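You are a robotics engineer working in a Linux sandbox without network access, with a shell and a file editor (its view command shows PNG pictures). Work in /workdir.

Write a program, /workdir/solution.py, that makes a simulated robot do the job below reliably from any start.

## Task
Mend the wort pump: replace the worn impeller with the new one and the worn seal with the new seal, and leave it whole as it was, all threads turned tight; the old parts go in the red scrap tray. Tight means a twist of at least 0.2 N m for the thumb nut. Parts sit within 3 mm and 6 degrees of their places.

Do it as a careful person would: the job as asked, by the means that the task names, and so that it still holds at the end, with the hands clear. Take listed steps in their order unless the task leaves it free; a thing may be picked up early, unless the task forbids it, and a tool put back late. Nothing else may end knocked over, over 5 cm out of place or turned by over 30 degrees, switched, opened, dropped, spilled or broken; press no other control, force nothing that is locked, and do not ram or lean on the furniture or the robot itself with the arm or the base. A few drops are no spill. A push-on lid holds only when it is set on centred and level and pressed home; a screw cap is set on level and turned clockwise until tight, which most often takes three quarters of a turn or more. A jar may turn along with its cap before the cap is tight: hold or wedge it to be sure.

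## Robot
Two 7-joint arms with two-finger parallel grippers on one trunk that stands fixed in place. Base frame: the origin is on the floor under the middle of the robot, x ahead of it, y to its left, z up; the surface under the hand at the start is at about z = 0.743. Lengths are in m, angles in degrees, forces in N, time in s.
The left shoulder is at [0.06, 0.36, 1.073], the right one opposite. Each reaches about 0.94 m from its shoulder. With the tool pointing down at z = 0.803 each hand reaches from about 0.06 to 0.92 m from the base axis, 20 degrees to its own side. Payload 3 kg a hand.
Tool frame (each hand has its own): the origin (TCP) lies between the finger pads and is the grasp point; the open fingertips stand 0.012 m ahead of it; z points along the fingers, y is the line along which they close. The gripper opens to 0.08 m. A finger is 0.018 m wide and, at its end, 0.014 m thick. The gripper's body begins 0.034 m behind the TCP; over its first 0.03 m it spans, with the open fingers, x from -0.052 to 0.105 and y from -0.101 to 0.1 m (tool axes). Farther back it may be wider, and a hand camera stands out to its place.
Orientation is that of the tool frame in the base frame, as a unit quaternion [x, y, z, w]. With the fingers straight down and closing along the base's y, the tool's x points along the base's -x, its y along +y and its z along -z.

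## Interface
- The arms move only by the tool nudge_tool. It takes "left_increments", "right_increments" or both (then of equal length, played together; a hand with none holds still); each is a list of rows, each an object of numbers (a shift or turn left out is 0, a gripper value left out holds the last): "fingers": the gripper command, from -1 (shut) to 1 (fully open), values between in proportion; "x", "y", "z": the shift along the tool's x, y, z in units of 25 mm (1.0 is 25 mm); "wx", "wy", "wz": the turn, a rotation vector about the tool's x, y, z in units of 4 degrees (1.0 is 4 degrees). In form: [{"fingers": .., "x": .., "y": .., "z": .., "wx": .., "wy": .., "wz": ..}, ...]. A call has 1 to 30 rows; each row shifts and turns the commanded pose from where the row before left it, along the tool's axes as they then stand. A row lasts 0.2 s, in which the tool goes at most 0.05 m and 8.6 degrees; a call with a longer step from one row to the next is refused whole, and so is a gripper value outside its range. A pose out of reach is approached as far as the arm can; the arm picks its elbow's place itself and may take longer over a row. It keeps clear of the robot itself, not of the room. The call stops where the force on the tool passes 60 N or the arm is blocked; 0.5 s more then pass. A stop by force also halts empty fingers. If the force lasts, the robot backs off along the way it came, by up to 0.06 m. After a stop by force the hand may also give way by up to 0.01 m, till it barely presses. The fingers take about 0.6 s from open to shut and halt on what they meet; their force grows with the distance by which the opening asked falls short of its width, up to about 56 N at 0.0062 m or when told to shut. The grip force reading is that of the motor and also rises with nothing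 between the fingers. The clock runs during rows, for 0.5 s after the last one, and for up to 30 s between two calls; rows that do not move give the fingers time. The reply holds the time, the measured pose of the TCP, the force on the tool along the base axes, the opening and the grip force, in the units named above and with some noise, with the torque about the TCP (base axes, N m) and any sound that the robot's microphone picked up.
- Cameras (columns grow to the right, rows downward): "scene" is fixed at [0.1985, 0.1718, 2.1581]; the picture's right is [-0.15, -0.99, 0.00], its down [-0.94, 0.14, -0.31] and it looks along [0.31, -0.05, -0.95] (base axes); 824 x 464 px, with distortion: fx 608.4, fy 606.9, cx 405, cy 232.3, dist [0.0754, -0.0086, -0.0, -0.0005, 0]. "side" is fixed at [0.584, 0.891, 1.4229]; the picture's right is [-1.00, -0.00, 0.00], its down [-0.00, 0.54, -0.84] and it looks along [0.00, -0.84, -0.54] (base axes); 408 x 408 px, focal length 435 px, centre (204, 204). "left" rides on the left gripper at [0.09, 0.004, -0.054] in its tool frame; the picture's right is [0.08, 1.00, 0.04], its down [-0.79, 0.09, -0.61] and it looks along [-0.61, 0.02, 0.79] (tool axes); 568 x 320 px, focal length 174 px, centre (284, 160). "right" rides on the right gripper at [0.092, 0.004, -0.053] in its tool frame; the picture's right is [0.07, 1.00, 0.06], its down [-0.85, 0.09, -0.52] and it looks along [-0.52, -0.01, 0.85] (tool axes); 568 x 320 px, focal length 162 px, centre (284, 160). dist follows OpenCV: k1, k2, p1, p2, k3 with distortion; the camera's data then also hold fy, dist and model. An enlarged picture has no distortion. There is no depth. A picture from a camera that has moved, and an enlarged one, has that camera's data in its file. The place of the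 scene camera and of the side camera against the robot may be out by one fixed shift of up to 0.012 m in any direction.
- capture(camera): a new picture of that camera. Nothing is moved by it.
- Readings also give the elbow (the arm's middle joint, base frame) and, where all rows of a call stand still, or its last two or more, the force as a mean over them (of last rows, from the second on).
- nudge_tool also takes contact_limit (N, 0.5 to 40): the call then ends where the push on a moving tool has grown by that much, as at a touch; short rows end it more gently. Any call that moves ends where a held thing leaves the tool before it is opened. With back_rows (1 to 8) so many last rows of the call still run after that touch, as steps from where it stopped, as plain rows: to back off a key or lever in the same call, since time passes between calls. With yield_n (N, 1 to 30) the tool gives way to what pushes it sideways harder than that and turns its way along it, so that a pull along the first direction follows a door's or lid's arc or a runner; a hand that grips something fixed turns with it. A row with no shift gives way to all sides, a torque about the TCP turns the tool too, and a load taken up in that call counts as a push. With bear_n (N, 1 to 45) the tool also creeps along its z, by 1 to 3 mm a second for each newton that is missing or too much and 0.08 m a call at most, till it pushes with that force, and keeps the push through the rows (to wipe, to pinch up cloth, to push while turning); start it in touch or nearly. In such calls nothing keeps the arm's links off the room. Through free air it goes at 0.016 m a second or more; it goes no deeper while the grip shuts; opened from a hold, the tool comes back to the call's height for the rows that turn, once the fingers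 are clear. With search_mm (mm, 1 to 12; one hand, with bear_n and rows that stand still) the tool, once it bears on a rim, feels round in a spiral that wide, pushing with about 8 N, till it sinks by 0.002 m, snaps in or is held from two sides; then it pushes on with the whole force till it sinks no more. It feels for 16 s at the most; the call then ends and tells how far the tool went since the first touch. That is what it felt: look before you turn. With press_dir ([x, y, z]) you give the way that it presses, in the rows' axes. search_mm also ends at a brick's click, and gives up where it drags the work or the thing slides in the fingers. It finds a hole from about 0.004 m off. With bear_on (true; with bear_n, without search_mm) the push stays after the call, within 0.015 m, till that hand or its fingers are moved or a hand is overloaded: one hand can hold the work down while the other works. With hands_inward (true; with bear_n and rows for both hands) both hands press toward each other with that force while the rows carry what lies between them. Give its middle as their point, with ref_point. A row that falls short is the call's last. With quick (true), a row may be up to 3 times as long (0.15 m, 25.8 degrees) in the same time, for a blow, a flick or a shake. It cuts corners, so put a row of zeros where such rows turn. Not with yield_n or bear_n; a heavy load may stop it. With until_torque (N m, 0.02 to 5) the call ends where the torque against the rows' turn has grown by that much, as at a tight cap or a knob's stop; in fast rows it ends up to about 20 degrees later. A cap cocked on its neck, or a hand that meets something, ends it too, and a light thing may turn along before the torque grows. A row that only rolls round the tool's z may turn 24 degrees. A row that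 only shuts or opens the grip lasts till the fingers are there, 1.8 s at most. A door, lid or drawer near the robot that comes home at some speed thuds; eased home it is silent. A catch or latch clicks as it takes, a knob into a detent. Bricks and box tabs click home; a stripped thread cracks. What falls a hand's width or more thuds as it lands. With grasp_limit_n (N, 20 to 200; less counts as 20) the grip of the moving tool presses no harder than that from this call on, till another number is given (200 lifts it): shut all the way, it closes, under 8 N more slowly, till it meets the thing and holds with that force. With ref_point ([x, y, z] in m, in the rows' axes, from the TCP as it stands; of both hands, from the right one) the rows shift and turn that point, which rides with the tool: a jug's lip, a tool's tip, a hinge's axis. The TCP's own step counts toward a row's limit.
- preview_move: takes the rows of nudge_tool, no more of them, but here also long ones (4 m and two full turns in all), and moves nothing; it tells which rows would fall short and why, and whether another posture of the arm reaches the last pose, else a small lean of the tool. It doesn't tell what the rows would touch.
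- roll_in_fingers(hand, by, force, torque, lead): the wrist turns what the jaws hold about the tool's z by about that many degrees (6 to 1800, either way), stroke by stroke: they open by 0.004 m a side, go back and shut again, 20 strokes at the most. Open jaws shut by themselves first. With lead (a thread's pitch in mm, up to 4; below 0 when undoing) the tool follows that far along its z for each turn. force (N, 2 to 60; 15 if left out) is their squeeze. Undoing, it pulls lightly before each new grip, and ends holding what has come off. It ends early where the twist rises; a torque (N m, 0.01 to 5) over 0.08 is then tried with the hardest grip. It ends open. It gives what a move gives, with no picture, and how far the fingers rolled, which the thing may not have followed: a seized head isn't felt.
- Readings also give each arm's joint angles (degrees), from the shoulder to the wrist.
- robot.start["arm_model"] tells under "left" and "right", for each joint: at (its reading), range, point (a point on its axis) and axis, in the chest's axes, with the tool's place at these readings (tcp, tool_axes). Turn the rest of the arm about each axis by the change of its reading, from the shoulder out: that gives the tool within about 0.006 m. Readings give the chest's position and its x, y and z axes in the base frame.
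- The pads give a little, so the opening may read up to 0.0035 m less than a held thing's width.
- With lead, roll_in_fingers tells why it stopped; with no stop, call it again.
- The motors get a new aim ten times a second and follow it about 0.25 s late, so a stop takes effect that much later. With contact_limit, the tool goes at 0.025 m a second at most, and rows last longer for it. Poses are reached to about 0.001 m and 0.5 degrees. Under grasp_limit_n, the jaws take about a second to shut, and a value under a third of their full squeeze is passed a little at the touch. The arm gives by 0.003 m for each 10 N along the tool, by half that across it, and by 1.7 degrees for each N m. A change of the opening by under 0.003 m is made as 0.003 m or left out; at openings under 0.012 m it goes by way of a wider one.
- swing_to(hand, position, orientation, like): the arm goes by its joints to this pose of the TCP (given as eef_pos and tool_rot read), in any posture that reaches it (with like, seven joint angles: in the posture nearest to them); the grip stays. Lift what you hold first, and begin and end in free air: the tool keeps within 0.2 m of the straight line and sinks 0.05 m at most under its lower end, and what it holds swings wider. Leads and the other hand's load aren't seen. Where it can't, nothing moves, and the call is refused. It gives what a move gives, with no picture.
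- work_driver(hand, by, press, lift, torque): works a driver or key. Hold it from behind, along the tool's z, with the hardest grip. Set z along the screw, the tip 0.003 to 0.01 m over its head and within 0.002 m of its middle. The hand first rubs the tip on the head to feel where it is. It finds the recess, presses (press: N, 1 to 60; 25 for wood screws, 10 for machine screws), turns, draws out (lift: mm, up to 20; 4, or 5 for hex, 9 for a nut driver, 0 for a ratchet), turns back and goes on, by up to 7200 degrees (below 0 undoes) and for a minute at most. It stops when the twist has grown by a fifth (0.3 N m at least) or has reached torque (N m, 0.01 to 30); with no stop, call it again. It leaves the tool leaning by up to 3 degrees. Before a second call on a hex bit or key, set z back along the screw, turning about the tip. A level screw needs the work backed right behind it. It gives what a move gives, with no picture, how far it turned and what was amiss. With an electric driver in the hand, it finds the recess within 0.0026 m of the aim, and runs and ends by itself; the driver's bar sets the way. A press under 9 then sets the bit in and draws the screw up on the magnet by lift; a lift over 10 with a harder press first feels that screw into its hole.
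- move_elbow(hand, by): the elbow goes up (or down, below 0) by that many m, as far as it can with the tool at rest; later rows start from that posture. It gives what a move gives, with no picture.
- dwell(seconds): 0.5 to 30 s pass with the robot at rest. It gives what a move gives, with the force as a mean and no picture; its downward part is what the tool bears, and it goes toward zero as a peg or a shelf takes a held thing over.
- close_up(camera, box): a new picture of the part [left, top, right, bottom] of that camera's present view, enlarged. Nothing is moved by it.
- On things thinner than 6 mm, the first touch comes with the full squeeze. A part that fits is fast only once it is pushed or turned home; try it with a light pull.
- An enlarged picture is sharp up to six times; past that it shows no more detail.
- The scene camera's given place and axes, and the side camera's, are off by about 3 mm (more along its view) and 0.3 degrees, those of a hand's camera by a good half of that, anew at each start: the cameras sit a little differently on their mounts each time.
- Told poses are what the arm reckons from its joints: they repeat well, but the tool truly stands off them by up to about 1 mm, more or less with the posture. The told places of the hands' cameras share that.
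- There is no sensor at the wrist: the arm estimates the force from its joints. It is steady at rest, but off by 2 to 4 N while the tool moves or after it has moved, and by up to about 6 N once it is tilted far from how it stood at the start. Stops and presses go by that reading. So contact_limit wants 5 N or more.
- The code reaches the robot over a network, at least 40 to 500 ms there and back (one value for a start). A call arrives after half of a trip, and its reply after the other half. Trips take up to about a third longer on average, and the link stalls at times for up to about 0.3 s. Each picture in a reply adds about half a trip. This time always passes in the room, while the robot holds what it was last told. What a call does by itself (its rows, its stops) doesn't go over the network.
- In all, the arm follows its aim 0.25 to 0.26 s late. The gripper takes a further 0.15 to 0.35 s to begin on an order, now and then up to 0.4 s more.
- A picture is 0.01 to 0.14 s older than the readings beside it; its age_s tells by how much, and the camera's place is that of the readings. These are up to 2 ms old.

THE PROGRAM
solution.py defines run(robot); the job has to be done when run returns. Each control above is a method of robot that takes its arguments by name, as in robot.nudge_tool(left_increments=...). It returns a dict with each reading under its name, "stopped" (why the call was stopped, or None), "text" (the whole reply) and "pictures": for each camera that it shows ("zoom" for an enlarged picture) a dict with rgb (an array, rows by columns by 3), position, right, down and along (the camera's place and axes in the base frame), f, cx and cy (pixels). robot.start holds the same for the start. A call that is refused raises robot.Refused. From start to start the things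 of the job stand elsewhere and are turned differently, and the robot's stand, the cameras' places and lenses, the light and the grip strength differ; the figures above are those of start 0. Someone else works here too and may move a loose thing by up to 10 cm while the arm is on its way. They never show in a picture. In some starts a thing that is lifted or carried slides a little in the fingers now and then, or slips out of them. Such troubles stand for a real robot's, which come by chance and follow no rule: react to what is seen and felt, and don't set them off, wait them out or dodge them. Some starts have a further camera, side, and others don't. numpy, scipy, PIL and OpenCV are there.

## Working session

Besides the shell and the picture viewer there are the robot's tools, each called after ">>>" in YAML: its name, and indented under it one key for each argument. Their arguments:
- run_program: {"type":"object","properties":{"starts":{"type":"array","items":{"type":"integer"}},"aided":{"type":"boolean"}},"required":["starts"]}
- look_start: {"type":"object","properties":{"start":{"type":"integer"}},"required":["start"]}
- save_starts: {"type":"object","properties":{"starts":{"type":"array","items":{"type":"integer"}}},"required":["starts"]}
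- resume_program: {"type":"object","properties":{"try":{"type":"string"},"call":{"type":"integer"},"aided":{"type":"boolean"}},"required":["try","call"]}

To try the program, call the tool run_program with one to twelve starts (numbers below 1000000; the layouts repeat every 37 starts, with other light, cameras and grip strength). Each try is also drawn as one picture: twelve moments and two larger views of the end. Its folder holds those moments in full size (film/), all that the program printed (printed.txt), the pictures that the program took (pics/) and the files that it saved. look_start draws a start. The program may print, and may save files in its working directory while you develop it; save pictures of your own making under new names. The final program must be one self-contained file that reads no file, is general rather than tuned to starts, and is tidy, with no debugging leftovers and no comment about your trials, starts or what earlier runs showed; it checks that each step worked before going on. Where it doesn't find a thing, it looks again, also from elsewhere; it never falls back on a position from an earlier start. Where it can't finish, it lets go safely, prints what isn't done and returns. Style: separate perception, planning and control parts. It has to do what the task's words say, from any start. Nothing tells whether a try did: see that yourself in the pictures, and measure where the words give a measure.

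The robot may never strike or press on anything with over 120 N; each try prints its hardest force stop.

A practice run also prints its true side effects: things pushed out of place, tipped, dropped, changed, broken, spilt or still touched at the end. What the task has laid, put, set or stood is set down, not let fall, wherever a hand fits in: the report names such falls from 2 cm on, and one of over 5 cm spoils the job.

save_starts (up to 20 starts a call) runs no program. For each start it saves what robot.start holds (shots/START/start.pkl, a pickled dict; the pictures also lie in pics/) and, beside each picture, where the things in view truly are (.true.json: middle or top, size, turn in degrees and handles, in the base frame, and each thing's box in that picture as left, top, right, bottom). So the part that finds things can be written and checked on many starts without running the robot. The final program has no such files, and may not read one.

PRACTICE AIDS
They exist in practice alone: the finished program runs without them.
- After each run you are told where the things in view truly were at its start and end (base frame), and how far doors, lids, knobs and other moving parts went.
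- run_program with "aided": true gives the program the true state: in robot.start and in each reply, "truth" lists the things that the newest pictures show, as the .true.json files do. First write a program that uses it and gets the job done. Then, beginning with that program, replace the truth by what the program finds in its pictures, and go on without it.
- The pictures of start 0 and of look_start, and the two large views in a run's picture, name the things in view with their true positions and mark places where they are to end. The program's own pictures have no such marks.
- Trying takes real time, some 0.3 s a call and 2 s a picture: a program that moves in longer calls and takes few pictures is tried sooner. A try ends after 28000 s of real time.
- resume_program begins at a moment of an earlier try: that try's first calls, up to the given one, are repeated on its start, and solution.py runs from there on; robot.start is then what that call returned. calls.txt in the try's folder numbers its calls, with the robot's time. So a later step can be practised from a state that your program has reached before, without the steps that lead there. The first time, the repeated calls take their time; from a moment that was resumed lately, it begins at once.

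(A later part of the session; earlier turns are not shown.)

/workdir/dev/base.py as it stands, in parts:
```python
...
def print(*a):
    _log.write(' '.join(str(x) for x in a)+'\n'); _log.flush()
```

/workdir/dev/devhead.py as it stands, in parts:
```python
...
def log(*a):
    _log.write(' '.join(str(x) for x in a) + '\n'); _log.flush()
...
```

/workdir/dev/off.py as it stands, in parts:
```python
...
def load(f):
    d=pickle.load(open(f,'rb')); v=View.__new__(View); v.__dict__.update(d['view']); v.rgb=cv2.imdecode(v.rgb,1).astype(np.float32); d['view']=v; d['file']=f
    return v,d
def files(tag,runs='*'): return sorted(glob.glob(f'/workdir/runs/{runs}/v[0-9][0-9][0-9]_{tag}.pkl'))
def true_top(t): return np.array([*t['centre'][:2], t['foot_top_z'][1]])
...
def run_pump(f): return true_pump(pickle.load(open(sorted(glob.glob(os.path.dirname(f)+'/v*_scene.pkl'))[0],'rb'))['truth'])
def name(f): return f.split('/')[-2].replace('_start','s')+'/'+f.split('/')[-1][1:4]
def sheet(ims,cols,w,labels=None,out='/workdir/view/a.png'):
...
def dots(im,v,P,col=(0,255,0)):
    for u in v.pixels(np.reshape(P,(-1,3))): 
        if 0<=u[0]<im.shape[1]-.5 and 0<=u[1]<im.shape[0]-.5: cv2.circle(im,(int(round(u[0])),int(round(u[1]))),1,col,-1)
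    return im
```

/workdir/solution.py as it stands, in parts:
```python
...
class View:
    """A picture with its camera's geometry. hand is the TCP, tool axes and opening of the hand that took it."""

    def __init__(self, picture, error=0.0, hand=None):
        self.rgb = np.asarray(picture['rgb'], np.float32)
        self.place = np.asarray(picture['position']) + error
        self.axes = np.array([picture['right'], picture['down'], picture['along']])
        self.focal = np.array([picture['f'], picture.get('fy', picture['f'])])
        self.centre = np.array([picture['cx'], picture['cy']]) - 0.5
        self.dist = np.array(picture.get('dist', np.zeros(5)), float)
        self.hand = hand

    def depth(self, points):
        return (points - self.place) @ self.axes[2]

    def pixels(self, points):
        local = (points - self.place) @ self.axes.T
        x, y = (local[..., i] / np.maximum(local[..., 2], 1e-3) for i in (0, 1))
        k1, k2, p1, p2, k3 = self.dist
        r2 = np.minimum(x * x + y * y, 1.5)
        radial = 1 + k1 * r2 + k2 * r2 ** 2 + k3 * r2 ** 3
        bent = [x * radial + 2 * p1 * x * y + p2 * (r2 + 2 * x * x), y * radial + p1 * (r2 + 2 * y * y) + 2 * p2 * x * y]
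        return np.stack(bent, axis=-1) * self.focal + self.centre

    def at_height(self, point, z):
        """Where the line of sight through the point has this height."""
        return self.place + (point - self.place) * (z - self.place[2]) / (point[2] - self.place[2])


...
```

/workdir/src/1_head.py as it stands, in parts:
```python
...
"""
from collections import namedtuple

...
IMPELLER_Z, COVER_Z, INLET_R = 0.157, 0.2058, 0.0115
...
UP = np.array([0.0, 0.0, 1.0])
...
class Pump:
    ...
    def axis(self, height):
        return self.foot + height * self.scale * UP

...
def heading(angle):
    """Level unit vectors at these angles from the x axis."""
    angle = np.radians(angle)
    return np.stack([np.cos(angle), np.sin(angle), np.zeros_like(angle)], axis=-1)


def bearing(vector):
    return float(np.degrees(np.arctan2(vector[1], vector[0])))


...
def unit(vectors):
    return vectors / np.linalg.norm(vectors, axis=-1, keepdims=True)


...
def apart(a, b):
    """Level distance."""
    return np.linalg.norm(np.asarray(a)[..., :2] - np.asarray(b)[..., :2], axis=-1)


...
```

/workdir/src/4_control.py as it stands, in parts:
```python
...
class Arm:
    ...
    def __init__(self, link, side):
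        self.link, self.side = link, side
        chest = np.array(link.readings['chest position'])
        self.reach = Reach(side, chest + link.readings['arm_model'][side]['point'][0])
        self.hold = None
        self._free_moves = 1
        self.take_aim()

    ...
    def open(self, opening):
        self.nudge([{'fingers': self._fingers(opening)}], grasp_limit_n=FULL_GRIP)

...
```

View /workdir/view/a.png

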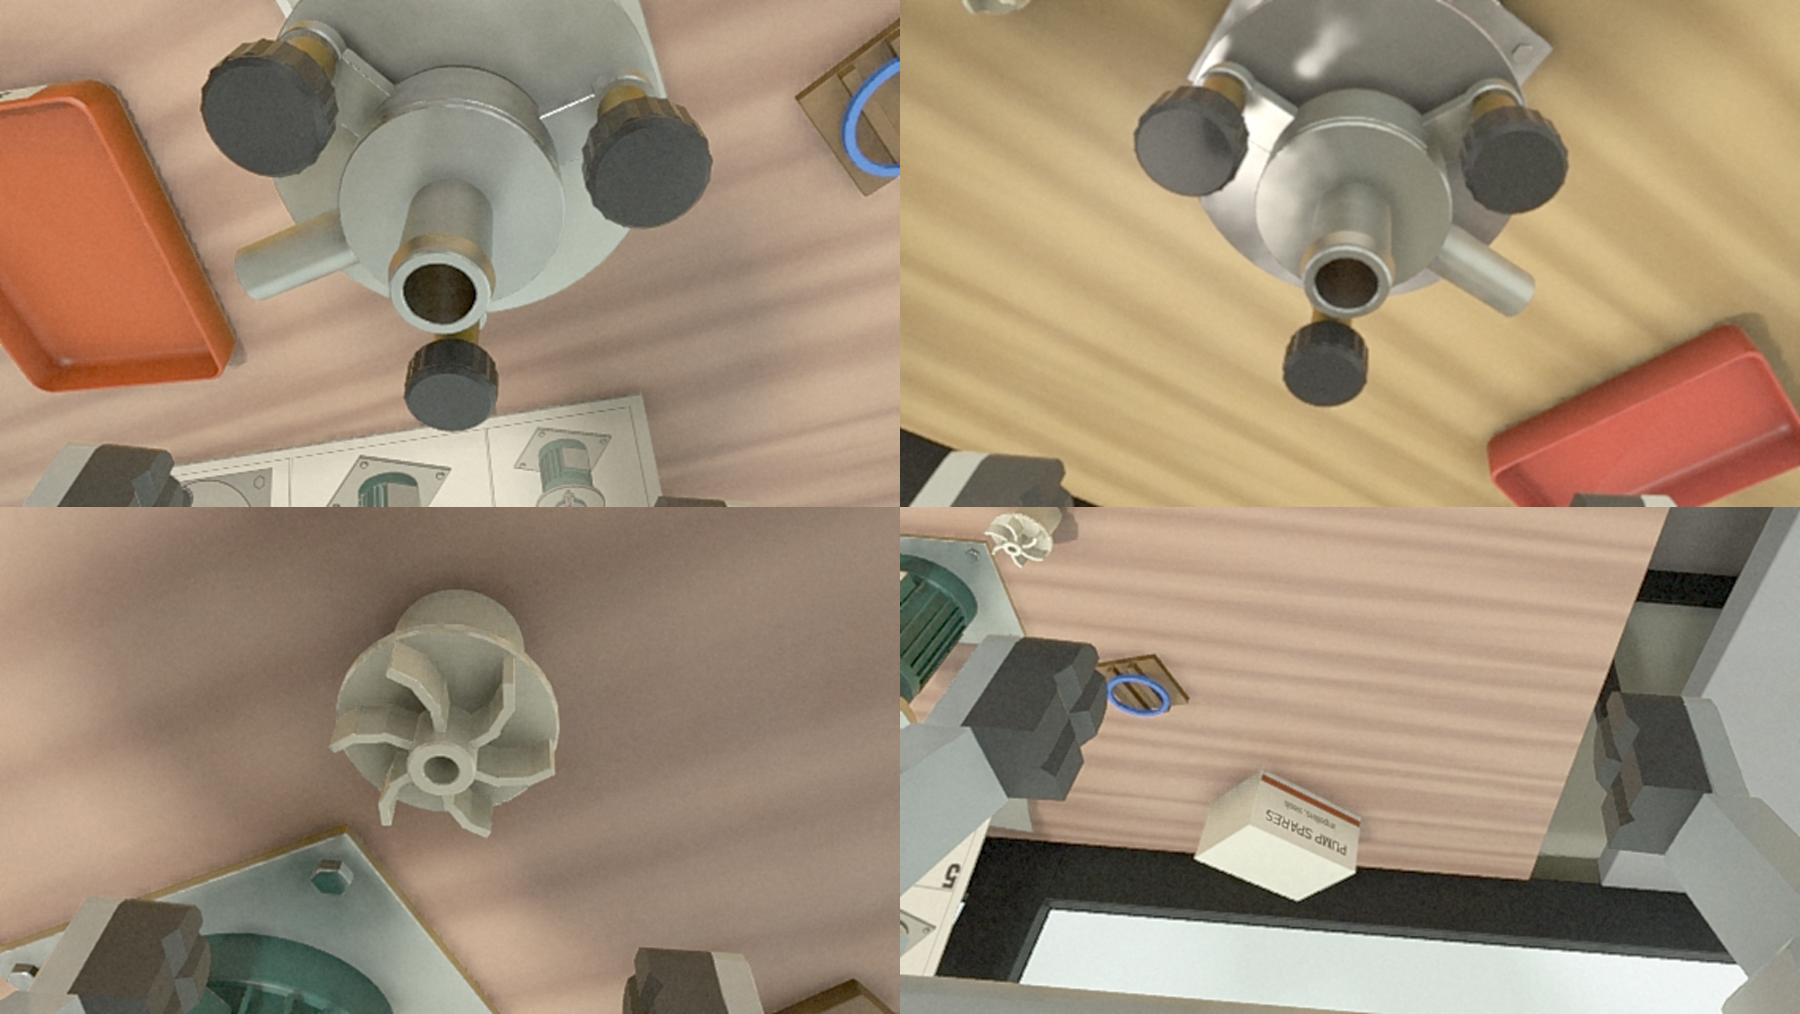

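```bash
cd /workdir && cat > src/2a_view.py <<'EOF'
# ======================================================================================================
# Perception
# ======================================================================================================

# Weights on log red, green and blue: in these tones the wanted things stand out dark.
GREY, RED, NOT_BLUE = np.array([0.35, 0.45, 0.2]), np.array([0.7, 0.3, 0.0]), np.array([1.0, 0.0, -1.0])
# Brightness and, stressed, the two colour differences: for edges that may show in any of them.
ANY_TONE = np.array([GREY, [1.5, -1.5, 0], [0.6, 0.6, -1.2]]).T


class View:
    """A picture with its camera's geometry. hand is the TCP, tool axes and opening of the hand that took it."""

    def __init__(self, picture, error=0.0, hand=None):
        self.rgb = np.asarray(picture['rgb'], np.float32)
        self.place = np.asarray(picture['position']) + error
        self.axes = np.array([picture['right'], picture['down'], picture['along']])
        self.focal = np.array([picture['f'], picture.get('fy', picture['f'])])
        self.centre = np.array([picture['cx'], picture['cy']]) - 0.5
        self.dist = np.array(picture.get('dist', np.zeros(5)), float)
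        self.hand = hand

    def depth(self, points):
        return (points - self.place) @ self.axes[2]

    def pixel_size(self, point):
        return max(self.depth(point), 0.02) / self.focal[0]

    def pixels(self, points):
        local = (points - self.place) @ self.axes.T
        x, y = (local[..., i] / np.maximum(local[..., 2], 1e-3) for i in (0, 1))
        k1, k2, p1, p2, k3 = self.dist
        r2 = np.minimum(x * x + y * y, 1.5)
        radial = 1 + k1 * r2 + k2 * r2 ** 2 + k3 * r2 ** 3
        bent = [x * radial + 2 * p1 * x * y + p2 * (r2 + 2 * x * x), y * radial + p1 * (r2 + 2 * y * y) + 2 * p2 * x * y]
        return np.stack(bent, axis=-1) * self.focal + self.centre

    def at_height(self, point, z):
        """Where the line of sight through the point has this height."""
        return self.place + (point - self.place) * (z - self.place[2]) / (point[2] - self.place[2])

    @cached_property
    def tones(self):
        """Log colours: their differences do not depend on the light."""
        return np.log(cv2.GaussianBlur(self.rgb, (0, 0), 0.9) + 12)

    @cached_property
    def slopes(self):
        smooth, level = (cv2.GaussianBlur(self.rgb, (0, 0), blur) for blur in (0.9, 4))
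        return [np.gradient(smooth, axis=axis) / (level + 20) for axis in (1, 0)]

    @cached_property
    def clear(self):
        """1 where the picture is not covered by the hand's own fingers or palm."""
        mask = np.ones(self.rgb.shape[:2], np.float32)
        if self.hand:
            pos, axes, opening = self.hand
            blocks = [[(x, y, -0.034) for x in (-0.2, 0.022) for y in (-0.11, 0.11)]]
            for outline in (((0, 0.012), (0.015, 0.012), (0, -0.007), (0.016, -0.007)),
                            ((0.002, -0.007), (0.016, -0.007), (0.012, -0.034), (0.033, -0.034))):
                blocks += [[(x, sign * (opening / 2 + y), z) for x in (-0.01, 0.01) for y, z in outline]
                           for sign in (-1, 1)]
            for block in blocks:
                corners = self.pixels(pos + np.array(block) @ axes.T)
                cv2.fillConvexPoly(mask, cv2.convexHull(np.round(corners).astype(np.int32)), 0)
        return cv2.erode(mask, np.ones((5, 5), np.uint8), borderValue=0)

    def shows(self, points):
        return sample(self.clear, self.pixels(points)) > 0.5


def sample(image, pixels):
    """The image's values at these pixel coordinates."""
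    grid = pixels.reshape(-1, pixels.shape[-2] if pixels.ndim > 1 else 1, 2).astype(np.float32)
    values = cv2.remap(image, grid, None, cv2.INTER_LINEAR, borderMode=cv2.BORDER_REPLICATE)
    return values.reshape(pixels.shape[:-1] + image.shape[2:])


def level_grid(middle, reach, step):
    """Points on a level square, or with two reaches an oblong, round the middle."""
    x, y = (np.arange(-half, half + step / 2, step) for half in np.broadcast_to(reach, 2))
    return middle + np.stack(np.broadcast_arrays(x[:, None], y, 0.0), axis=-1)


# ---- Edges. Each has a point, a direction along the edge and one toward its lighter side (zero if not known).

def arc(radius, z, lighter=0, start=0, span=360, middle=0.0):
    """A level arc; lighter is 1 if the outside is the lighter, -1 if the inside is."""
    count = int(max(np.radians(span) * radius / 0.0015, span / 15, 1))
    angles = start + span * (np.arange(count) + 0.5) / count
    return np.stack([middle + radius * heading(angles) + z * UP, heading(angles + 90), lighter * heading(angles)], axis=1)


def straight(a, b, lighter=(0, 0, 0), step=0.0015):
    a, b = np.array(a, float), np.array(b, float)
    count = int(max(np.linalg.norm(b - a) / step, 1))
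    points = a + (b - a) * ((np.arange(count) + 0.5) / count)[:, None]
    return np.stack(np.broadcast_arrays(points, unit(b - a), np.array(lighter, float)), axis=1)


def cylinder(radius, top, bottom, eye, lighter=0):
    """The outline of an upright cylinder as seen from the eye."""
    toward, half = bearing(eye), np.degrees(np.arccos(min(radius / np.hypot(*eye[:2]), 0.99)))
    near, far = (toward - half, 2 * half), (toward + half, 360 - 2 * half)
    sides = [straight(radius * out + top * UP, radius * out + bottom * UP, lighter * out)
             for out in heading(toward + np.array([-half, half]))]
    return np.vstack([arc(radius, top, lighter, *(far if eye[2] > top else near)),
                      arc(radius, bottom, lighter, *(near if eye[2] > bottom else far))] + sides)


def unhidden(edges, eye, radius, heights):
    """The edges that are not behind level discs of this radius at these heights."""
    for z in heights:
        share = (z - edges[:, 0, 2]) / (eye[2] - edges[:, 0, 2])
        crossing = edges[:, 0] + share[:, None] * (eye - edges[:, 0])
        edges = edges[(share < 1e-6) | (share > 1) | (apart(crossing, (0, 0)) > radius + 0.001)]
    return edges


def carried(edges, pos, axes):
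    """Edges given in a frame, in the base frame."""
    return edges @ axes.T + np.array([pos, np.zeros(3), np.zeros(3)])


def edge_strengths(view, edges, tone, offsets):
    """How strongly the picture shows each edge, so many pixels off it; also its pixel and its normal there."""
    pixel = view.pixels(edges[..., 0, :])
    along, lighter = (view.pixels(edges[..., 0, :] + 1e-4 * edges[..., i, :]) - pixel for i in (1, 2))
    normal = unit(along[..., ::-1] * [1, -1] + 1e-12)
    side = np.sign((lighter * normal).sum(axis=-1))[..., None]
    probes = pixel[..., None, :] + offsets[:, None] * normal[..., None, :]
    slope = sum(sample(view.slopes[i], probes) * normal[..., i, None, None] for i in (0, 1))
    return np.where(side, side * (slope @ tone), np.linalg.norm(slope @ ANY_TONE, axis=-1)), pixel, normal


def match_edges(view, edges, tone, reach):
    """The best edge in the picture within reach (pixels) of each: its pixel, normal, weight and distance."""
    offsets = np.arange(-reach - 0.5, reach + 0.6, 0.25)
    strength, pixel, normal = edge_strengths(view, edges, tone, offsets)
    peaks = (strength[:, 1:-1] >= strength[:, 2:]) & (strength[:, 1:-1] > strength[:, :-2])
    merit = peaks * strength[:, 1:-1] * (1 - 0.5 * (offsets[1:-1] / reach) ** 2)
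    distance = offsets[1:-1][merit.argmax(axis=1)]
    weight = np.clip((merit.max(axis=1) - 0.008) / 0.025, 0, 1) * view.shows(edges[:, 0])
    return pixel + distance[:, None] * normal, normal, weight, np.abs(distance)


def fit_frame(views, outline, tone, pos, axes, spread, reach):
    """Move a frame so that its edges lie on those in the pictures.

    outline(eye) gives the edges seen from that place, both in the frame. spread is how far the frame may be off:
    three shifts and three turns in the base frame. Returns the frame and the share of its edges that was found.
    """
    spread = np.concatenate([spread[:3], np.radians(spread[3:])])
    change = np.zeros(6)

    def frame(change):
        return pos + change[:3] * spread[:3], Rotation.from_rotvec(change[3:] * spread[3:]).as_matrix() @ axes

    def matches(reach):
        here, turned = frame(change)
        for view in views:
            edges = outline((view.place - here) @ turned)
            reach_px = max(reach / view.pixel_size(here), 2)
            yield (view, edges[:, 0], reach_px) + match_edges(view, carried(edges, here, turned), tone, reach_px)

    def misfit(change, found):
        here, turned = frame(change)
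        errors = [0.3 * change]
        for view, points, reach_px, pixel, normal, weight, _ in found:
            off = ((view.pixels(here + points @ turned.T) - pixel) * normal).sum(axis=1) / (0.3 * reach_px)
            errors.append(np.sign(off) * np.sqrt(weight * np.log1p(off * off)))
        return np.concatenate(errors)

    for step_reach in np.geomspace(reach, 0.0006, 5):
        change = least_squares(misfit, change, args=(list(matches(step_reach)),), method='lm', xtol=1e-4).x
    here, turned = frame(change)
    found = seen = 0
    for view, points, _, _, _, weight, distance in matches(0.002):
        found += (weight * (distance < max(0.0005 / view.pixel_size(here), 0.8))).sum()
        seen += max(view.shows(here + points @ turned.T).sum(), 0.5 * len(points))
    return here, turned, found / seen


EOF
sed -i 's/^from collections import namedtuple/from collections import namedtuple\nfrom functools import cached_property/' src/1_head.py
cat > dev/t2.py <<'EOF'
exec(open('dev/off.py').read())
V=[load(f)[0] for f in files('open_*')]
def fingers(c,w):
    return np.vstack([straight((a[0],s*(w/2+a[1]),a[2]),(b[0],s*(w/2+b[1]),b[2]),(0,s,0),0.0005) for s in (-1,1) for a,b in (((c[0],c[1],-0.004),(c[2],c[3],0.009)),((0.007,c[4],c[5]),(-0.007,c[6],c[7])))])
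c=np.array([0.0088,0.0095,0.0088,0.0095,0.008,-0.009,0.008,-0.009]); E=np.zeros((len(V),3))
for it in range(5):
    for i,v in enumerate(V):
        pos,axes,w=v.hand
        p,_,sup=fit_frame([v],lambda eye:fingers(c,w),GREY,pos,axes,np.array([.01]*3+[1e-3]*3),0.005) if not v.__dict__.update(clear=np.ones(v.rgb.shape[:2],np.float32)) else 0
        E[i]=(pos-p)@axes
        if it==4: print((E[i]*1000).round(2),round(sup,2),w)
    M=[match_edges(v,carried(fingers(c,v.hand[2]),v.hand[0]-v.hand[1]@e,v.hand[1]),GREY,5) for v,e in zip(V,E)]
    def res(x):
        cc=x[:8]; EE=x[8:].reshape(-1,3)
        r=[((v.pixels(carried(fingers(cc,v.hand[2]),v.hand[0]-v.hand[1]@e,v.hand[1])[:,0])-m[0])*m[1]).sum(1)*m[2] for v,e,m in zip(V,EE,M)]
        return np.concatenate(r+[EE.ravel()*300])
    s=least_squares(res,np.r_[c,E.ravel()],loss='soft_l1',f_scale=0.5,x_scale=1e-3); c=s.x[:8]; print(c*1000,np.std(s.fun))
print(E.mean(0)*1000,E.std(0)*1000)
sheet([dots(255*(v.rgb/255)**.6,v,carried(fingers(c,v.hand[2]),v.hand[0]-v.hand[1]@e,v.hand[1])[::4,0]) for v,e in zip(V[:12],E)],3,500)
EOF
python3 dev/t2.py
```

```text
[ 19.8232   2.1921  19.3596   2.2604   1.7772 -12.4013   1.7816 -12.4045] 0.6397004675562743
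[ 22.3579   0.5126  21.2494   0.727   -0.0108 -13.9831   1.5056 -12.4227] 1.2193643968421892Traceback (most recent call last):
  File "/workdir/dev/t2.py", line 17, in <module>
    s=least_squares(res,np.r_[c,E.ravel()],loss='soft_l1',f_scale=0.5,x_scale=1e-3); c=s.x[:8]; print(c*1000,np.std(s.fun))
    return func(*args, **kwargs)
    result = trf(vector_fun.fun, vector_fun.jac, x0, f0, J0, lb, ub, ftol, xtol,
                 gtol, max_nfev, x_scale, loss_function, tr_solver,
                 tr_options.copy(), verbose, callback=callback_wrapped)
    return trf_no_bounds(
        fun, jac, x0, f0, J0, ftol, xtol, gtol, max_nfev, x_scale,
        loss_function, tr_solver, tr_options, verbose, callback=callback)
    f_new = fun(x_new)
    self._update_fun()
    ~~~~~~~~~~~~~~~~^^
    self.f = self.fun_wrapped(xp_copy(self.x))
             ~~~~~~~~~~~~~~~~^^^^^^^^^^^^^^^^^
    return np.atleast_1d(self.fun(x))
                         ~~~~~~~~^^^
    return self.f(x, *self.args, **self.kwargs)
           ~~~~~~^^^^^^^^^^^^^^^^^^^^^^^^^^^^^^
  File "/workdir/dev/t2.py", line 15, in res
    r=[((v.pixels(carried(fingers(cc,v.hand[2]),v.hand[0]-v.hand[1]@e,v.hand[1])[:,0])-m[0])*m[1]).sum(1)*m[2] for v,e,m in zip(V,EE,M)]
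         ~~~~~~~~~~~~~~~~~~~~~~~~~~~~~~~~~~~~~~~~~~~~~~~~~~~~~~~~~~~~~~~~~~~~~~~~~~~~~^~~~~
ValueError: operands could not be broadcast together with shapes (114,2) (108,2) 
```

View /workdir/view/a.png

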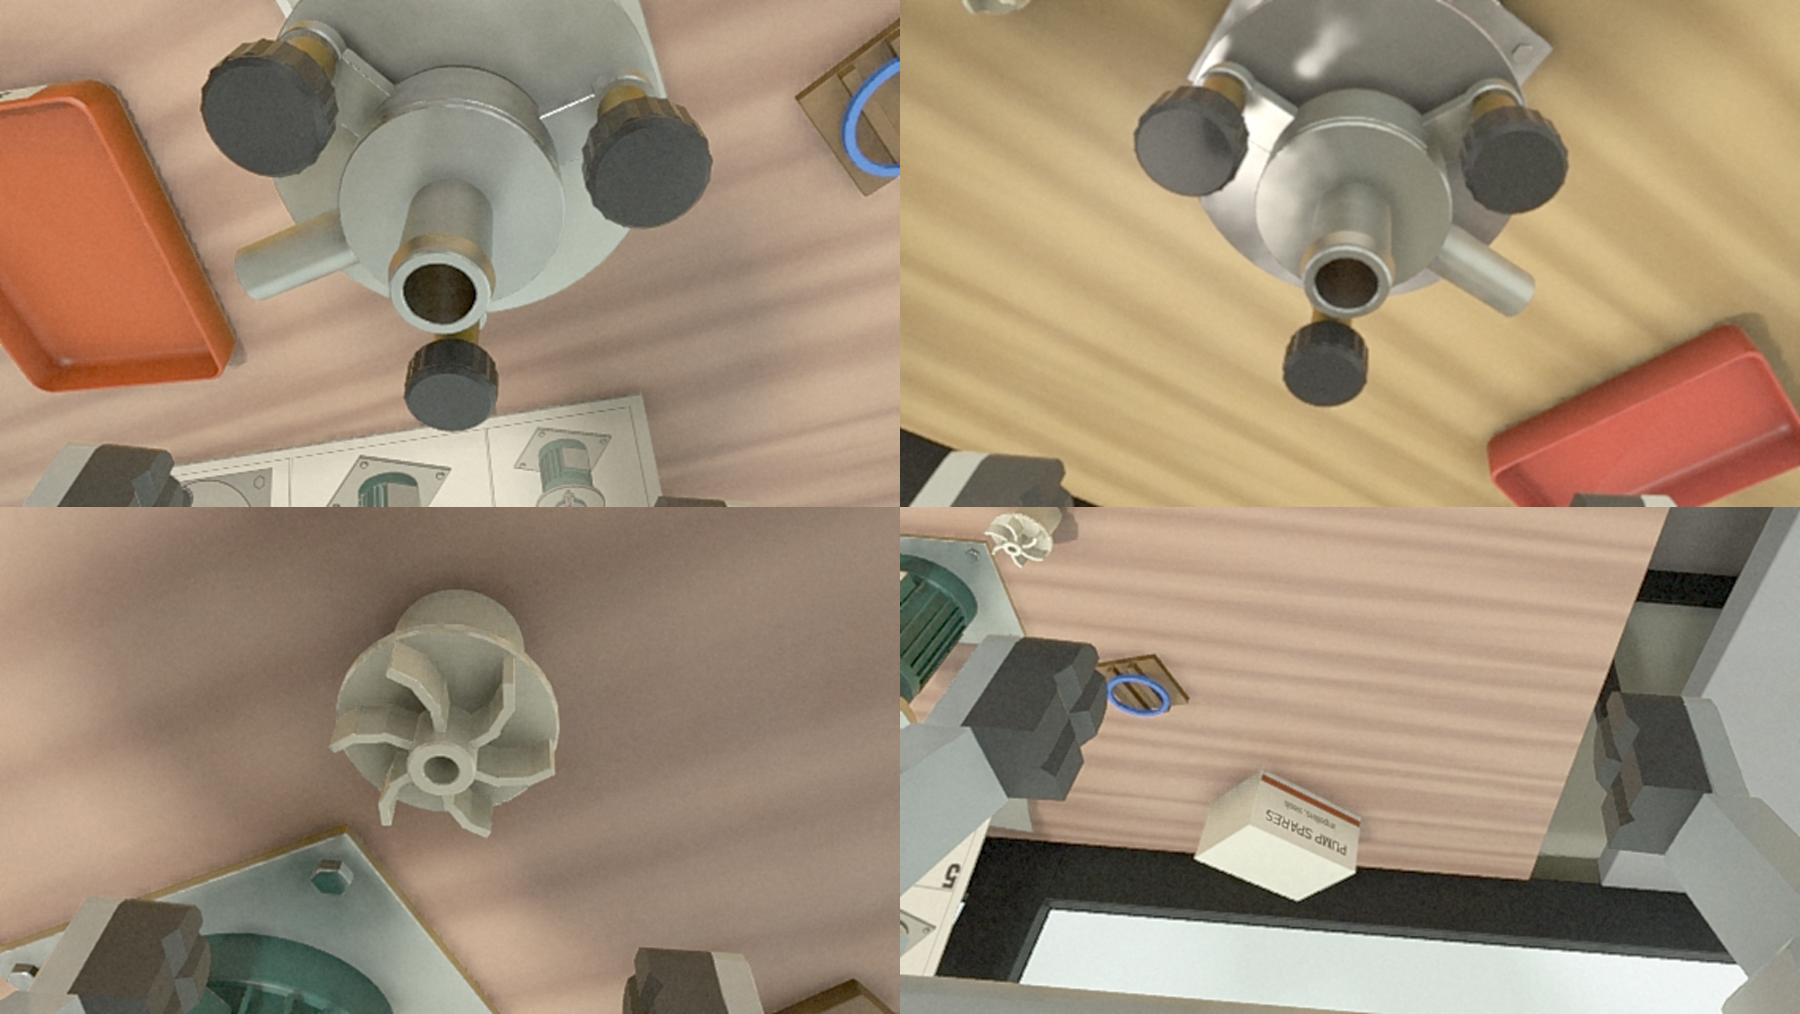

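```bash
cd /workdir && cat > dev/t2.py <<'EOF'
exec(open('dev/off.py').read())
F=files('open_*'); V=[load(f)[0] for f in F]; S=[load(glob.glob(os.path.dirname(f)+'/*shut_'+f.split('_')[-1])[0])[0] for f in F]
def fingers(c,w):
    return np.vstack([straight((a[0],s*(w/2+a[1]),a[2]),(b[0],s*(w/2+b[1]),b[2]),(0,s,0),np.linalg.norm(np.subtract(a,b))/24.5) for s in (-1,1) for a,b in (((c[0],c[1],-0.004),(c[2],c[3],0.009)),((0.007,c[4],c[5]),(-0.007,c[6],c[7])))])
c0=c=np.array([0.0088,0.0095,0.0088,0.0095,0.008,-0.007,0.008,-0.007]); E=np.zeros((len(V),3))
for v in V+S: v.clear=np.ones(v.rgb.shape[:2],np.float32)
W=lambda c,v,e:carried(fingers(c,v.hand[2]),v.hand[0]-v.hand[1]@e,v.hand[1])
for it in range(3):
    for i,v in enumerate(V):
        pos,axes,w=v.hand
        p,_,sup=fit_frame([v],lambda eye:fingers(c,w),GREY,pos,axes,np.array([.01]*3+[1e-3]*3),0.005)
        E[i]=(pos-p)@axes
        if it==2:
            s=S[i];p,_,sup2=fit_frame([s],lambda eye:fingers(c,s.hand[2]),GREY,s.hand[0]-s.hand[1]@E[i],s.hand[1],np.array([.01]*3+[1e-3]*3),0.002)
            print(name(F[i]),(E[i]*1000).round(2),round(sup,2),w,(((s.hand[0]-p)@s.hand[1]-E[i])*1000).round(2),s.hand[2])
    M=[match_edges(v,W(c,v,e),GREY,0.0015/v.pixel_size(v.hand[0])) for v,e in zip(V+S,list(E)*2)]
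    def res(x):
        cc=x[:8]; EE=x[8:].reshape(-1,3)
        r=[((v.pixels(W(cc,v,e)[:,0])-m[0])*m[1]).sum(1)*m[2]*v.pixel_size(v.hand[0])/0.0003 for v,e,m in zip(V+S,list(EE)*2,M)]
        return np.concatenate(r+[EE.ravel()*2000,(cc-c0)*1000])
    s=least_squares(res,np.r_[c,E.ravel()],loss='soft_l1',f_scale=0.5,x_scale=1e-3,max_nfev=6); c=s.x[:8]; print(c*1000,np.std(s.fun))
print(E.mean(0)*1000,E.std(0)*1000)
sheet([dots(255*(v.rgb/255)**.6,v,W(c,v,e)[::3,0]) for v,e in zip(V[:3]+S[:3],list(E[:3])*2)],3,500)
EOF
python3 dev/t2.py
```

```text
[11.0517  8.0683 10.8722  8.0569  6.6256 -8.2919  6.4018 -8.5543] 0.759384930664229
[10.2657  8.0314  9.6665  8.0888  6.6943 -7.5787  6.7232 -7.5176] 0.8505229744638803
032s0/000 [ 0.15  1.07 -1.98] 0.99 0.0802 [ 0.2   0.12 -0.31] 0.0
032s0/002 [-1.2  -0.27  1.17] 0.96 0.0802 [ 0.28 -0.01 -0.31] 0.0
032s1/000 [-0.04  1.32  0.16] 0.95 0.0799 [-0.36 -0.14 -0.37] 0.0
032s1/002 [ 0.49 -0.23  0.22] 0.97 0.0799 [-0.12 -0.08  0.22] 0.0
032s10/000 [-0.29  0.24 -3.52] 0.95 0.08 [ 0.53 -0.03 -0.16] 0.0
032s10/002 [ 0.01  1.   -0.85] 0.96 0.08 [ 0.74 -0.33 -0.15] 0.0
032s12/000 [ 7.04 -1.01 -1.64] 0.64 0.0802 [ -5.94  -0.07 -16.34] 0.0
032s12/002 [0.67 1.25 0.85] 0.97 0.0802 [-0.53  0.16  0.02] 0.0
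032s15/000 [-0.89  1.57  1.29] 0.97 0.08 [0.   0.34 0.04] 0.0
032s15/002 [-0.09 -1.39 -0.6 ] 0.96 0.08 [ 0.35 -0.75  0.06] 0.0
032s2/000 [-1.58  1.87  0.85] 0.98 0.08 [ 0.04 -0.13 -0.29] 0.0
032s2/002 [ 0.15  1.28 -0.96] 0.96 0.08 [ 0.32 -0.4  -0.09] 0.0
032s3/000 [-0.26  0.7  -0.42] 0.97 0.0801 [ 0.05 -0.   -0.69] 0.0
032s3/002 [ 1.09 -0.1   0.4 ] 0.98 0.0801 [ 0.18 -0.39 -0.04] 0.0
032s5/000 [-0.04  0.86 -0.27] 0.97 0.08 [ 0.26  0.26 -0.07] 0.0
032s5/002 [ 1.86 -0.05 -3.42] 0.96 0.08 [ 0.36  0.17 -0.32] 0.0
032s6/000 [-1.58  0.43 -1.52] 0.98 0.0801 [-0.41  0.05 -0.02] 0.0
032s6/002 [ 0.83 -1.35 -1.01] 0.96 0.0801 [-0.44 -0.2   0.22] 0.0
032s7/000 [-1.66  0.69  0.19] 0.98 0.0799 [ 0.46  0.16 -0.21] 0.0
032s7/002 [-0.46 -0.25  1.46] 0.97 0.0799 [-0.11 -0.3  -0.12] 0.0
032s8/000 [-1.81  0.57  1.58] 0.96 0.08 [ 0.76 -0.02 -0.38] 0.0
032s8/002 [ 1.73  1.61 -1.48] 0.97 0.08 [ 0.57 -0.4   0.09] 0.0
032s9/000 [0.37 0.26 0.3 ] 0.96 0.08 [-0.35  0.   -0.09] 0.0
032s9/002 [-0.73  1.44  2.88] 0.96 0.08 [-0.03 -0.49  0.37] 0.0
[10.2121  8.0295  9.6609  8.0738  6.6898 -7.3715  6.6769 -7.3701] 0.8294758335939967
[ 0.156   0.4796 -0.2638] [1.7363 0.9019 1.5073]
```

```bash
cd /workdir && python3 - <<'EOF'
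s=open('src/2a_view.py').read()
s=s.replace('''    grid = pixels.reshape(-1, pixels.shape[-2] if pixels.ndim > 1 else 1, 2).astype(np.float32)
    values = cv2.remap(image, grid, None, cv2.INTER_LINEAR, borderMode=cv2.BORDER_REPLICATE)
''','''    grid = np.atleast_2d(pixels).astype(np.float32)
    values = cv2.remap(image, grid.reshape(-1, *grid.shape[-2:]), None, cv2.INTER_LINEAR, borderMode=cv2.BORDER_REPLICATE)
''')
s=s.replace('''        x, y = (local[..., i] / np.maximum(local[..., 2], 1e-3) for i in (0, 1))
        k1, k2, p1, p2, k3 = self.dist
        r2 = np.minimum(x * x + y * y, 1.5)
        radial = 1 + k1 * r2 + k2 * r2 ** 2 + k3 * r2 ** 3
        bent = [x * radial + 2 * p1 * x * y + p2 * (r2 + 2 * x * x), y * radial + p1 * (r2 + 2 * y * y) + 2 * p2 * x * y]
        return np.stack(bent, axis=-1) * self.focal + self.centre
''','''        flat = local[..., :2] / np.maximum(local[..., 2:], 1e-3)
        if self.dist.any():
            k1, k2, p1, p2, k3 = self.dist
            r2 = np.minimum((flat * flat).sum(axis=-1, keepdims=True), 1.5)
            flat = flat * (1 + k1 * r2 + k2 * r2 ** 2 + k3 * r2 ** 3 + 2 * flat @ [[p2], [p1]]) + r2 * [p2, p1]
        return flat * self.focal + self.centre
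''')
s=s.replace('''def edge_strengths(view, edges, tone, offsets):
    """How strongly the picture shows each edge, so many pixels off it; also its pixel and its normal there."""
    pixel = view.pixels(edges[..., 0, :])
    along, lighter = (view.pixels(edges[..., 0, :] + 1e-4 * edges[..., i, :]) - pixel for i in (1, 2))
    normal = unit(along[..., ::-1] * [1, -1] + 1e-12)
    side = np.sign((lighter * normal).sum(axis=-1))[..., None]
    probes = pixel[..., None, :] + offsets[:, None] * normal[..., None, :]
    slope = sum(sample(view.slopes[i], probes) * normal[..., i, None, None] for i in (0, 1))
    return np.where(side, side * (slope @ tone), np.linalg.norm(slope @ ANY_TONE, axis=-1)), pixel, normal


def match_edges(view, edges, tone, reach):
    """The best edge in the picture within reach (pixels) of each: its pixel, normal, weight and distance."""
    offsets = np.arange(-reach - 0.5, reach + 0.6, 0.25)
    strength, pixel, normal = edge_strengths(view, edges, tone, offsets)
''','''def contrast(view, outline, tone, pos, axes, shifts):
    """How well an outline, roughly placed, shows at each of these shifts; 1 at best."""
    edges = carried(outline((view.place - pos) @ axes), pos, axes)
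    across = unit(np.cross(edges[:, 1], edges[:, 0] - view.place)) * max(0.0011, view.pixel_size(pos))
    side = np.sign((across * edges[:, 2]).sum(axis=1))
    one, other = (view.pixels(edges[:, 0] + sign * across + shifts[:, None]) for sign in (1, -1))
    step = sample(view.tones, one) - sample(view.tones, other)
    step = np.where(side, side * (step @ tone), np.linalg.norm(step @ ANY_TONE, axis=-1) - 0.1)
    return (np.tanh(step / 0.2) * sample(view.clear, one)).mean(axis=1)


def match_edges(view, edges, tone, reach):
    """The best edge in the picture within reach (pixels) of each: its pixel, normal, weight and distance."""
    pixel = view.pixels(edges[:, 0])
    along, lighter = (view.pixels(edges[:, 0] + 1e-4 * edges[:, i]) - pixel for i in (1, 2))
    normal = unit(along[:, ::-1] * [1, -1] + 1e-12)
    side = np.sign((lighter * normal).sum(axis=1))[:, None]
    offsets = np.arange(-reach - 0.5, reach + 0.6, 0.25)
    probes = pixel[:, None] + offsets[:, None] * normal[:, None]
    slope = sum(sample(view.slopes[i], probes) * normal[:, i, None, None] for i in (0, 1))
    strength = np.where(side, side * (slope @ tone), np.linalg.norm(slope @ ANY_TONE, axis=-1))
''')
open('src/2a_view.py','w').write(s)
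EOF
cat > dev/dims.py <<'EOF'
exec(open('dev/off.py').read())
def finger_edges(opening):
    pad=[((0.0102,0.008,-0.004),(0.0097,0.0081,0.009)),((0.007,0.0067,-0.0074),(-0.007,0.0067,-0.0074))]
    return np.vstack([straight(*[(x,s*(opening/2+y),z) for x,y,z in ends],(0,s,0),0.0007) for ends in pad for s in (-1,1)])
_cal={}
def cal(f,v):
    side='left' if v.hand[0][1]>0 else 'right'
    best=None
    for g in glob.glob(os.path.dirname(f)+'/*_open_*.pkl'):
        if g not in _cal:
            o=load(g)[0]; pos,axes,w=o.hand; o.hand=None
            sh=np.stack(np.meshgrid(*[np.linspace(-.006,.006,13)]*3),-1).reshape(-1,3)
            sc=contrast(o,lambda e:finger_edges(w),GREY,pos,axes,sh)
            p,_,sup=fit_frame([o],lambda e:finger_edges(w),GREY,pos+sh[sc.argmax()],axes,np.array([.005]*3+[1e-3]*3),0.0015)
            _cal[g]=((pos-p)@axes,o.axes@axes,sup)
        e=np.abs(_cal[g][1]-v.axes@v.hand[1]).max()
        if best is None or e<best[0]: best=(e,_cal[g][0])
    v.place=v.place+v.hand[1]@best[1]; return v
def rotz(a): return Rotation.from_euler('z',a,degrees=True).as_matrix()
def refine(model,c,cases,tone,spread,its=4,reach=0.002,prior=0.002,show=8):
    """cases: (views,pos,axes,k)"""
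    c0=c=np.array(c,float); spread=np.array(spread,float); sp=np.r_[spread[:3],np.radians(spread[3:])]
    sc=lambda e,k:e*np.array([k,1,1])[:,None]
    for it in range(its):
        H=np.diag(np.ones(len(c))/np.square(prior)); g=H@(c0-c); out=[]
        for views,pos,axes,k in cases:
            p,R,sup=fit_frame(views,lambda eye:sc(model(c,eye/k),k),tone,pos,axes,spread,reach); out.append((p,R,sup))
            A=[];B=[];r=[]
            for v in views:
                eye=(v.place-p)@R/k; e=carried(sc(model(c,eye),k),p,R); px,n,w,d=match_edges(v,e,tone,(0.002 if it<2 else 0.001)/v.pixel_size(p))
                f=lambda P:((v.pixels(P)-px)*n).sum(1)*v.pixel_size(p)/0.0003; r0=f(e[:,0]); w=np.sqrt(w/(1+(r0/(3 if it<2 else 1.2))**2))
                J=[]
                for i in range(len(c)):
                    for h in (1e-7,-1e-7):
                        e2=carried(sc(model(c+h*np.eye(len(c))[i],eye),k),p,R)
                        if len(e2)==len(e): break
                    J.append((f(e2[:,0])-r0)/h)
                K=[(f(e[:,0]+1e-6*a)-r0)/1e-6 for a in np.eye(3)]+[(f(e[:,0]+1e-6*np.cross(a,e[:,0]-p))-r0)/1e-6 for a in np.eye(3)]
                A.append(np.array(J).T*w[:,None]);B.append(np.array(K).T*w[:,None]);r.append(r0*w)
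            A=np.vstack(A+[np.zeros((6,len(c)))]);B=np.vstack(B+[np.diag(0.3/sp)]);r=np.concatenate(r+[0.3*np.r_[p-pos,Rotation.from_matrix(R@axes.T).as_rotvec()]/sp])
            Q=np.linalg.qr(B)[0]; A=A-Q@(Q.T@A); H+=A.T@A; g-=A.T@r
        c=c+np.linalg.solve(H,g); print((c*1000).round(2),'support %.2f'%np.mean([o[2] for o in out]))
    print('sigma',(np.sqrt(np.diag(np.linalg.inv(H)))*1000).round(2))
    D=np.array([o[0]-cs[1] for o,cs in zip(out,cases)])*1000; print('pos mean',D.mean(0).round(2),'sd',D.std(0).round(2),'min support %.2f'%min(o[2] for o in out))
    ims=[]
    for (views,pos,axes,k),(p,R,sup) in list(zip(cases,out))[::max(1,len(cases)//show)][:show]:
        v=views[0]; P=carried(sc(model(c,(v.place-p)@R/k),k),p,R)[:,0]; ims.append(crop(v,P))
    return c,ims,out
EOF
cat >> dev/off.py <<'EOF'
def crop(v,P,size=400,gamma=0.7):
    u=v.pixels(P); m=(u.min(0)+u.max(0))/2; h=min(np.ptp(u,axis=0).max()*0.62,300); s=size/(2*h)
    im=cv2.warpAffine(255*(v.rgb/255)**gamma,np.array([[s,0,size/2-s*m[0]],[0,s,size/2-s*m[1]]]),(size,size),flags=cv2.INTER_CUBIC)
    for q,ok in zip((u-m)*s+size/2,v.shows(P)): cv2.circle(im,(int(round(q[0])),int(round(q[1]))),1,(0,255,0) if ok else (255,0,0),-1)
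    return im
EOF
cat > dev/t3.py <<'EOF'
exec(open('dev/dims.py').read())
def knob(c,eye): return cylinder(c[0],-c[2],-c[1],eye,1)
def inlet(c,eye): return np.vstack([arc(c[0],0,1),unhidden(arc(c[1],-c[2]),eye,0.0115,np.linspace(0,-0.035,8))])
K=[];I=[];M=[]
for run in sorted(glob.glob('/workdir/runs/032*')):
    F=sorted(glob.glob(run+'/v[0-9][0-9][0-9]_pump.pkl')); V=[cal(f,load(f)[0]) for f in F]; T=load(F[-1])[1]['truth']; P=run_pump(F[0])
    K+=[(V,true_top(t),np.eye(3),P.scale) for t in T['thumb nut']]; I.append((V,P.axis(COVER_Z),np.eye(3),P.scale))
    f=glob.glob(run+'/*new_impeller.pkl')[0]; v,d=load(f); t=d['truth']['new impeller'][0]
    if not run.endswith('t7'): M.append(([cal(f,v)],true_top(t),rotz(t['yaw']),P.scale))
print([round(c[2],2) for c in _cal.values()], np.abs([c[0] for c in _cal.values()]).max(0))
c,ims,o=refine(knob,[0.0133,0.011,0.0005],K,RED,[.003,.003,.00003,1e-3,1e-3,1e-3],show=4)
c,i2,o=refine(inlet,[0.0075,0.029,0.036],I,GREY,[.003,.003,.003,1e-3,1e-3,1e-3],show=4)
acc=0
for (v,),p,R,k in M:
    g=level_grid(np.zeros(3),0.025,0.0001)
    for a in range(0,360,60): acc=acc+np.hstack([sample(v.tones@GREY.astype('f'),v.pixels(p+k*(g+z*UP)@(R@rotz(a)).T)).T[::-1] for z in (0,-0.002)])
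acc=255*(acc-acc.min())/np.ptp(acc)
sheet(ims+i2+[acc[:,:501],acc[:,501:]],5,330)
EOF
time python3 dev/t3.py
```

```text
[np.float64(0.99), np.float64(0.97), np.float64(0.95), np.float64(0.99), np.float64(0.96), np.float64(0.97), np.float64(0.97), np.float64(0.97), np.float64(0.97), np.float64(0.97), np.float64(0.99), np.float64(0.97), np.float64(0.97), np.float64(0.97), np.float64(0.97), np.float64(0.97), np.float64(0.97), np.float64(0.96), np.float64(0.97), np.float64(0.99), np.float64(0.96), np.float64(0.97), np.float64(0.97), np.float64(0.96)] [0.0019 0.0038 0.0034]
[13.57 11.05  0.17] support 0.61
[13.63 11.12  0.15] support 0.80
[13.65 11.16  0.26] support 0.81
[13.67 11.18  0.33] support 0.81
sigma [0.01 0.04 0.03]
pos mean [-0.29 -0.18 -0.02] sd [0.74 0.86 0.26] min support 0.52
[ 8.09 29.8  35.58] support 0.41
[ 8.2  29.96 35.47] support 0.78
[ 8.21 29.97 35.4 ] support 0.81
[ 8.21 29.97 35.37] support 0.80
sigma [0.01 0.01 0.04]
pos mean [-0.22 -0.07  1.31] sd [0.48 0.59 0.76] min support 0.54
real	0m11.632s
user	0m11.323s
sys	0m0.650s
```

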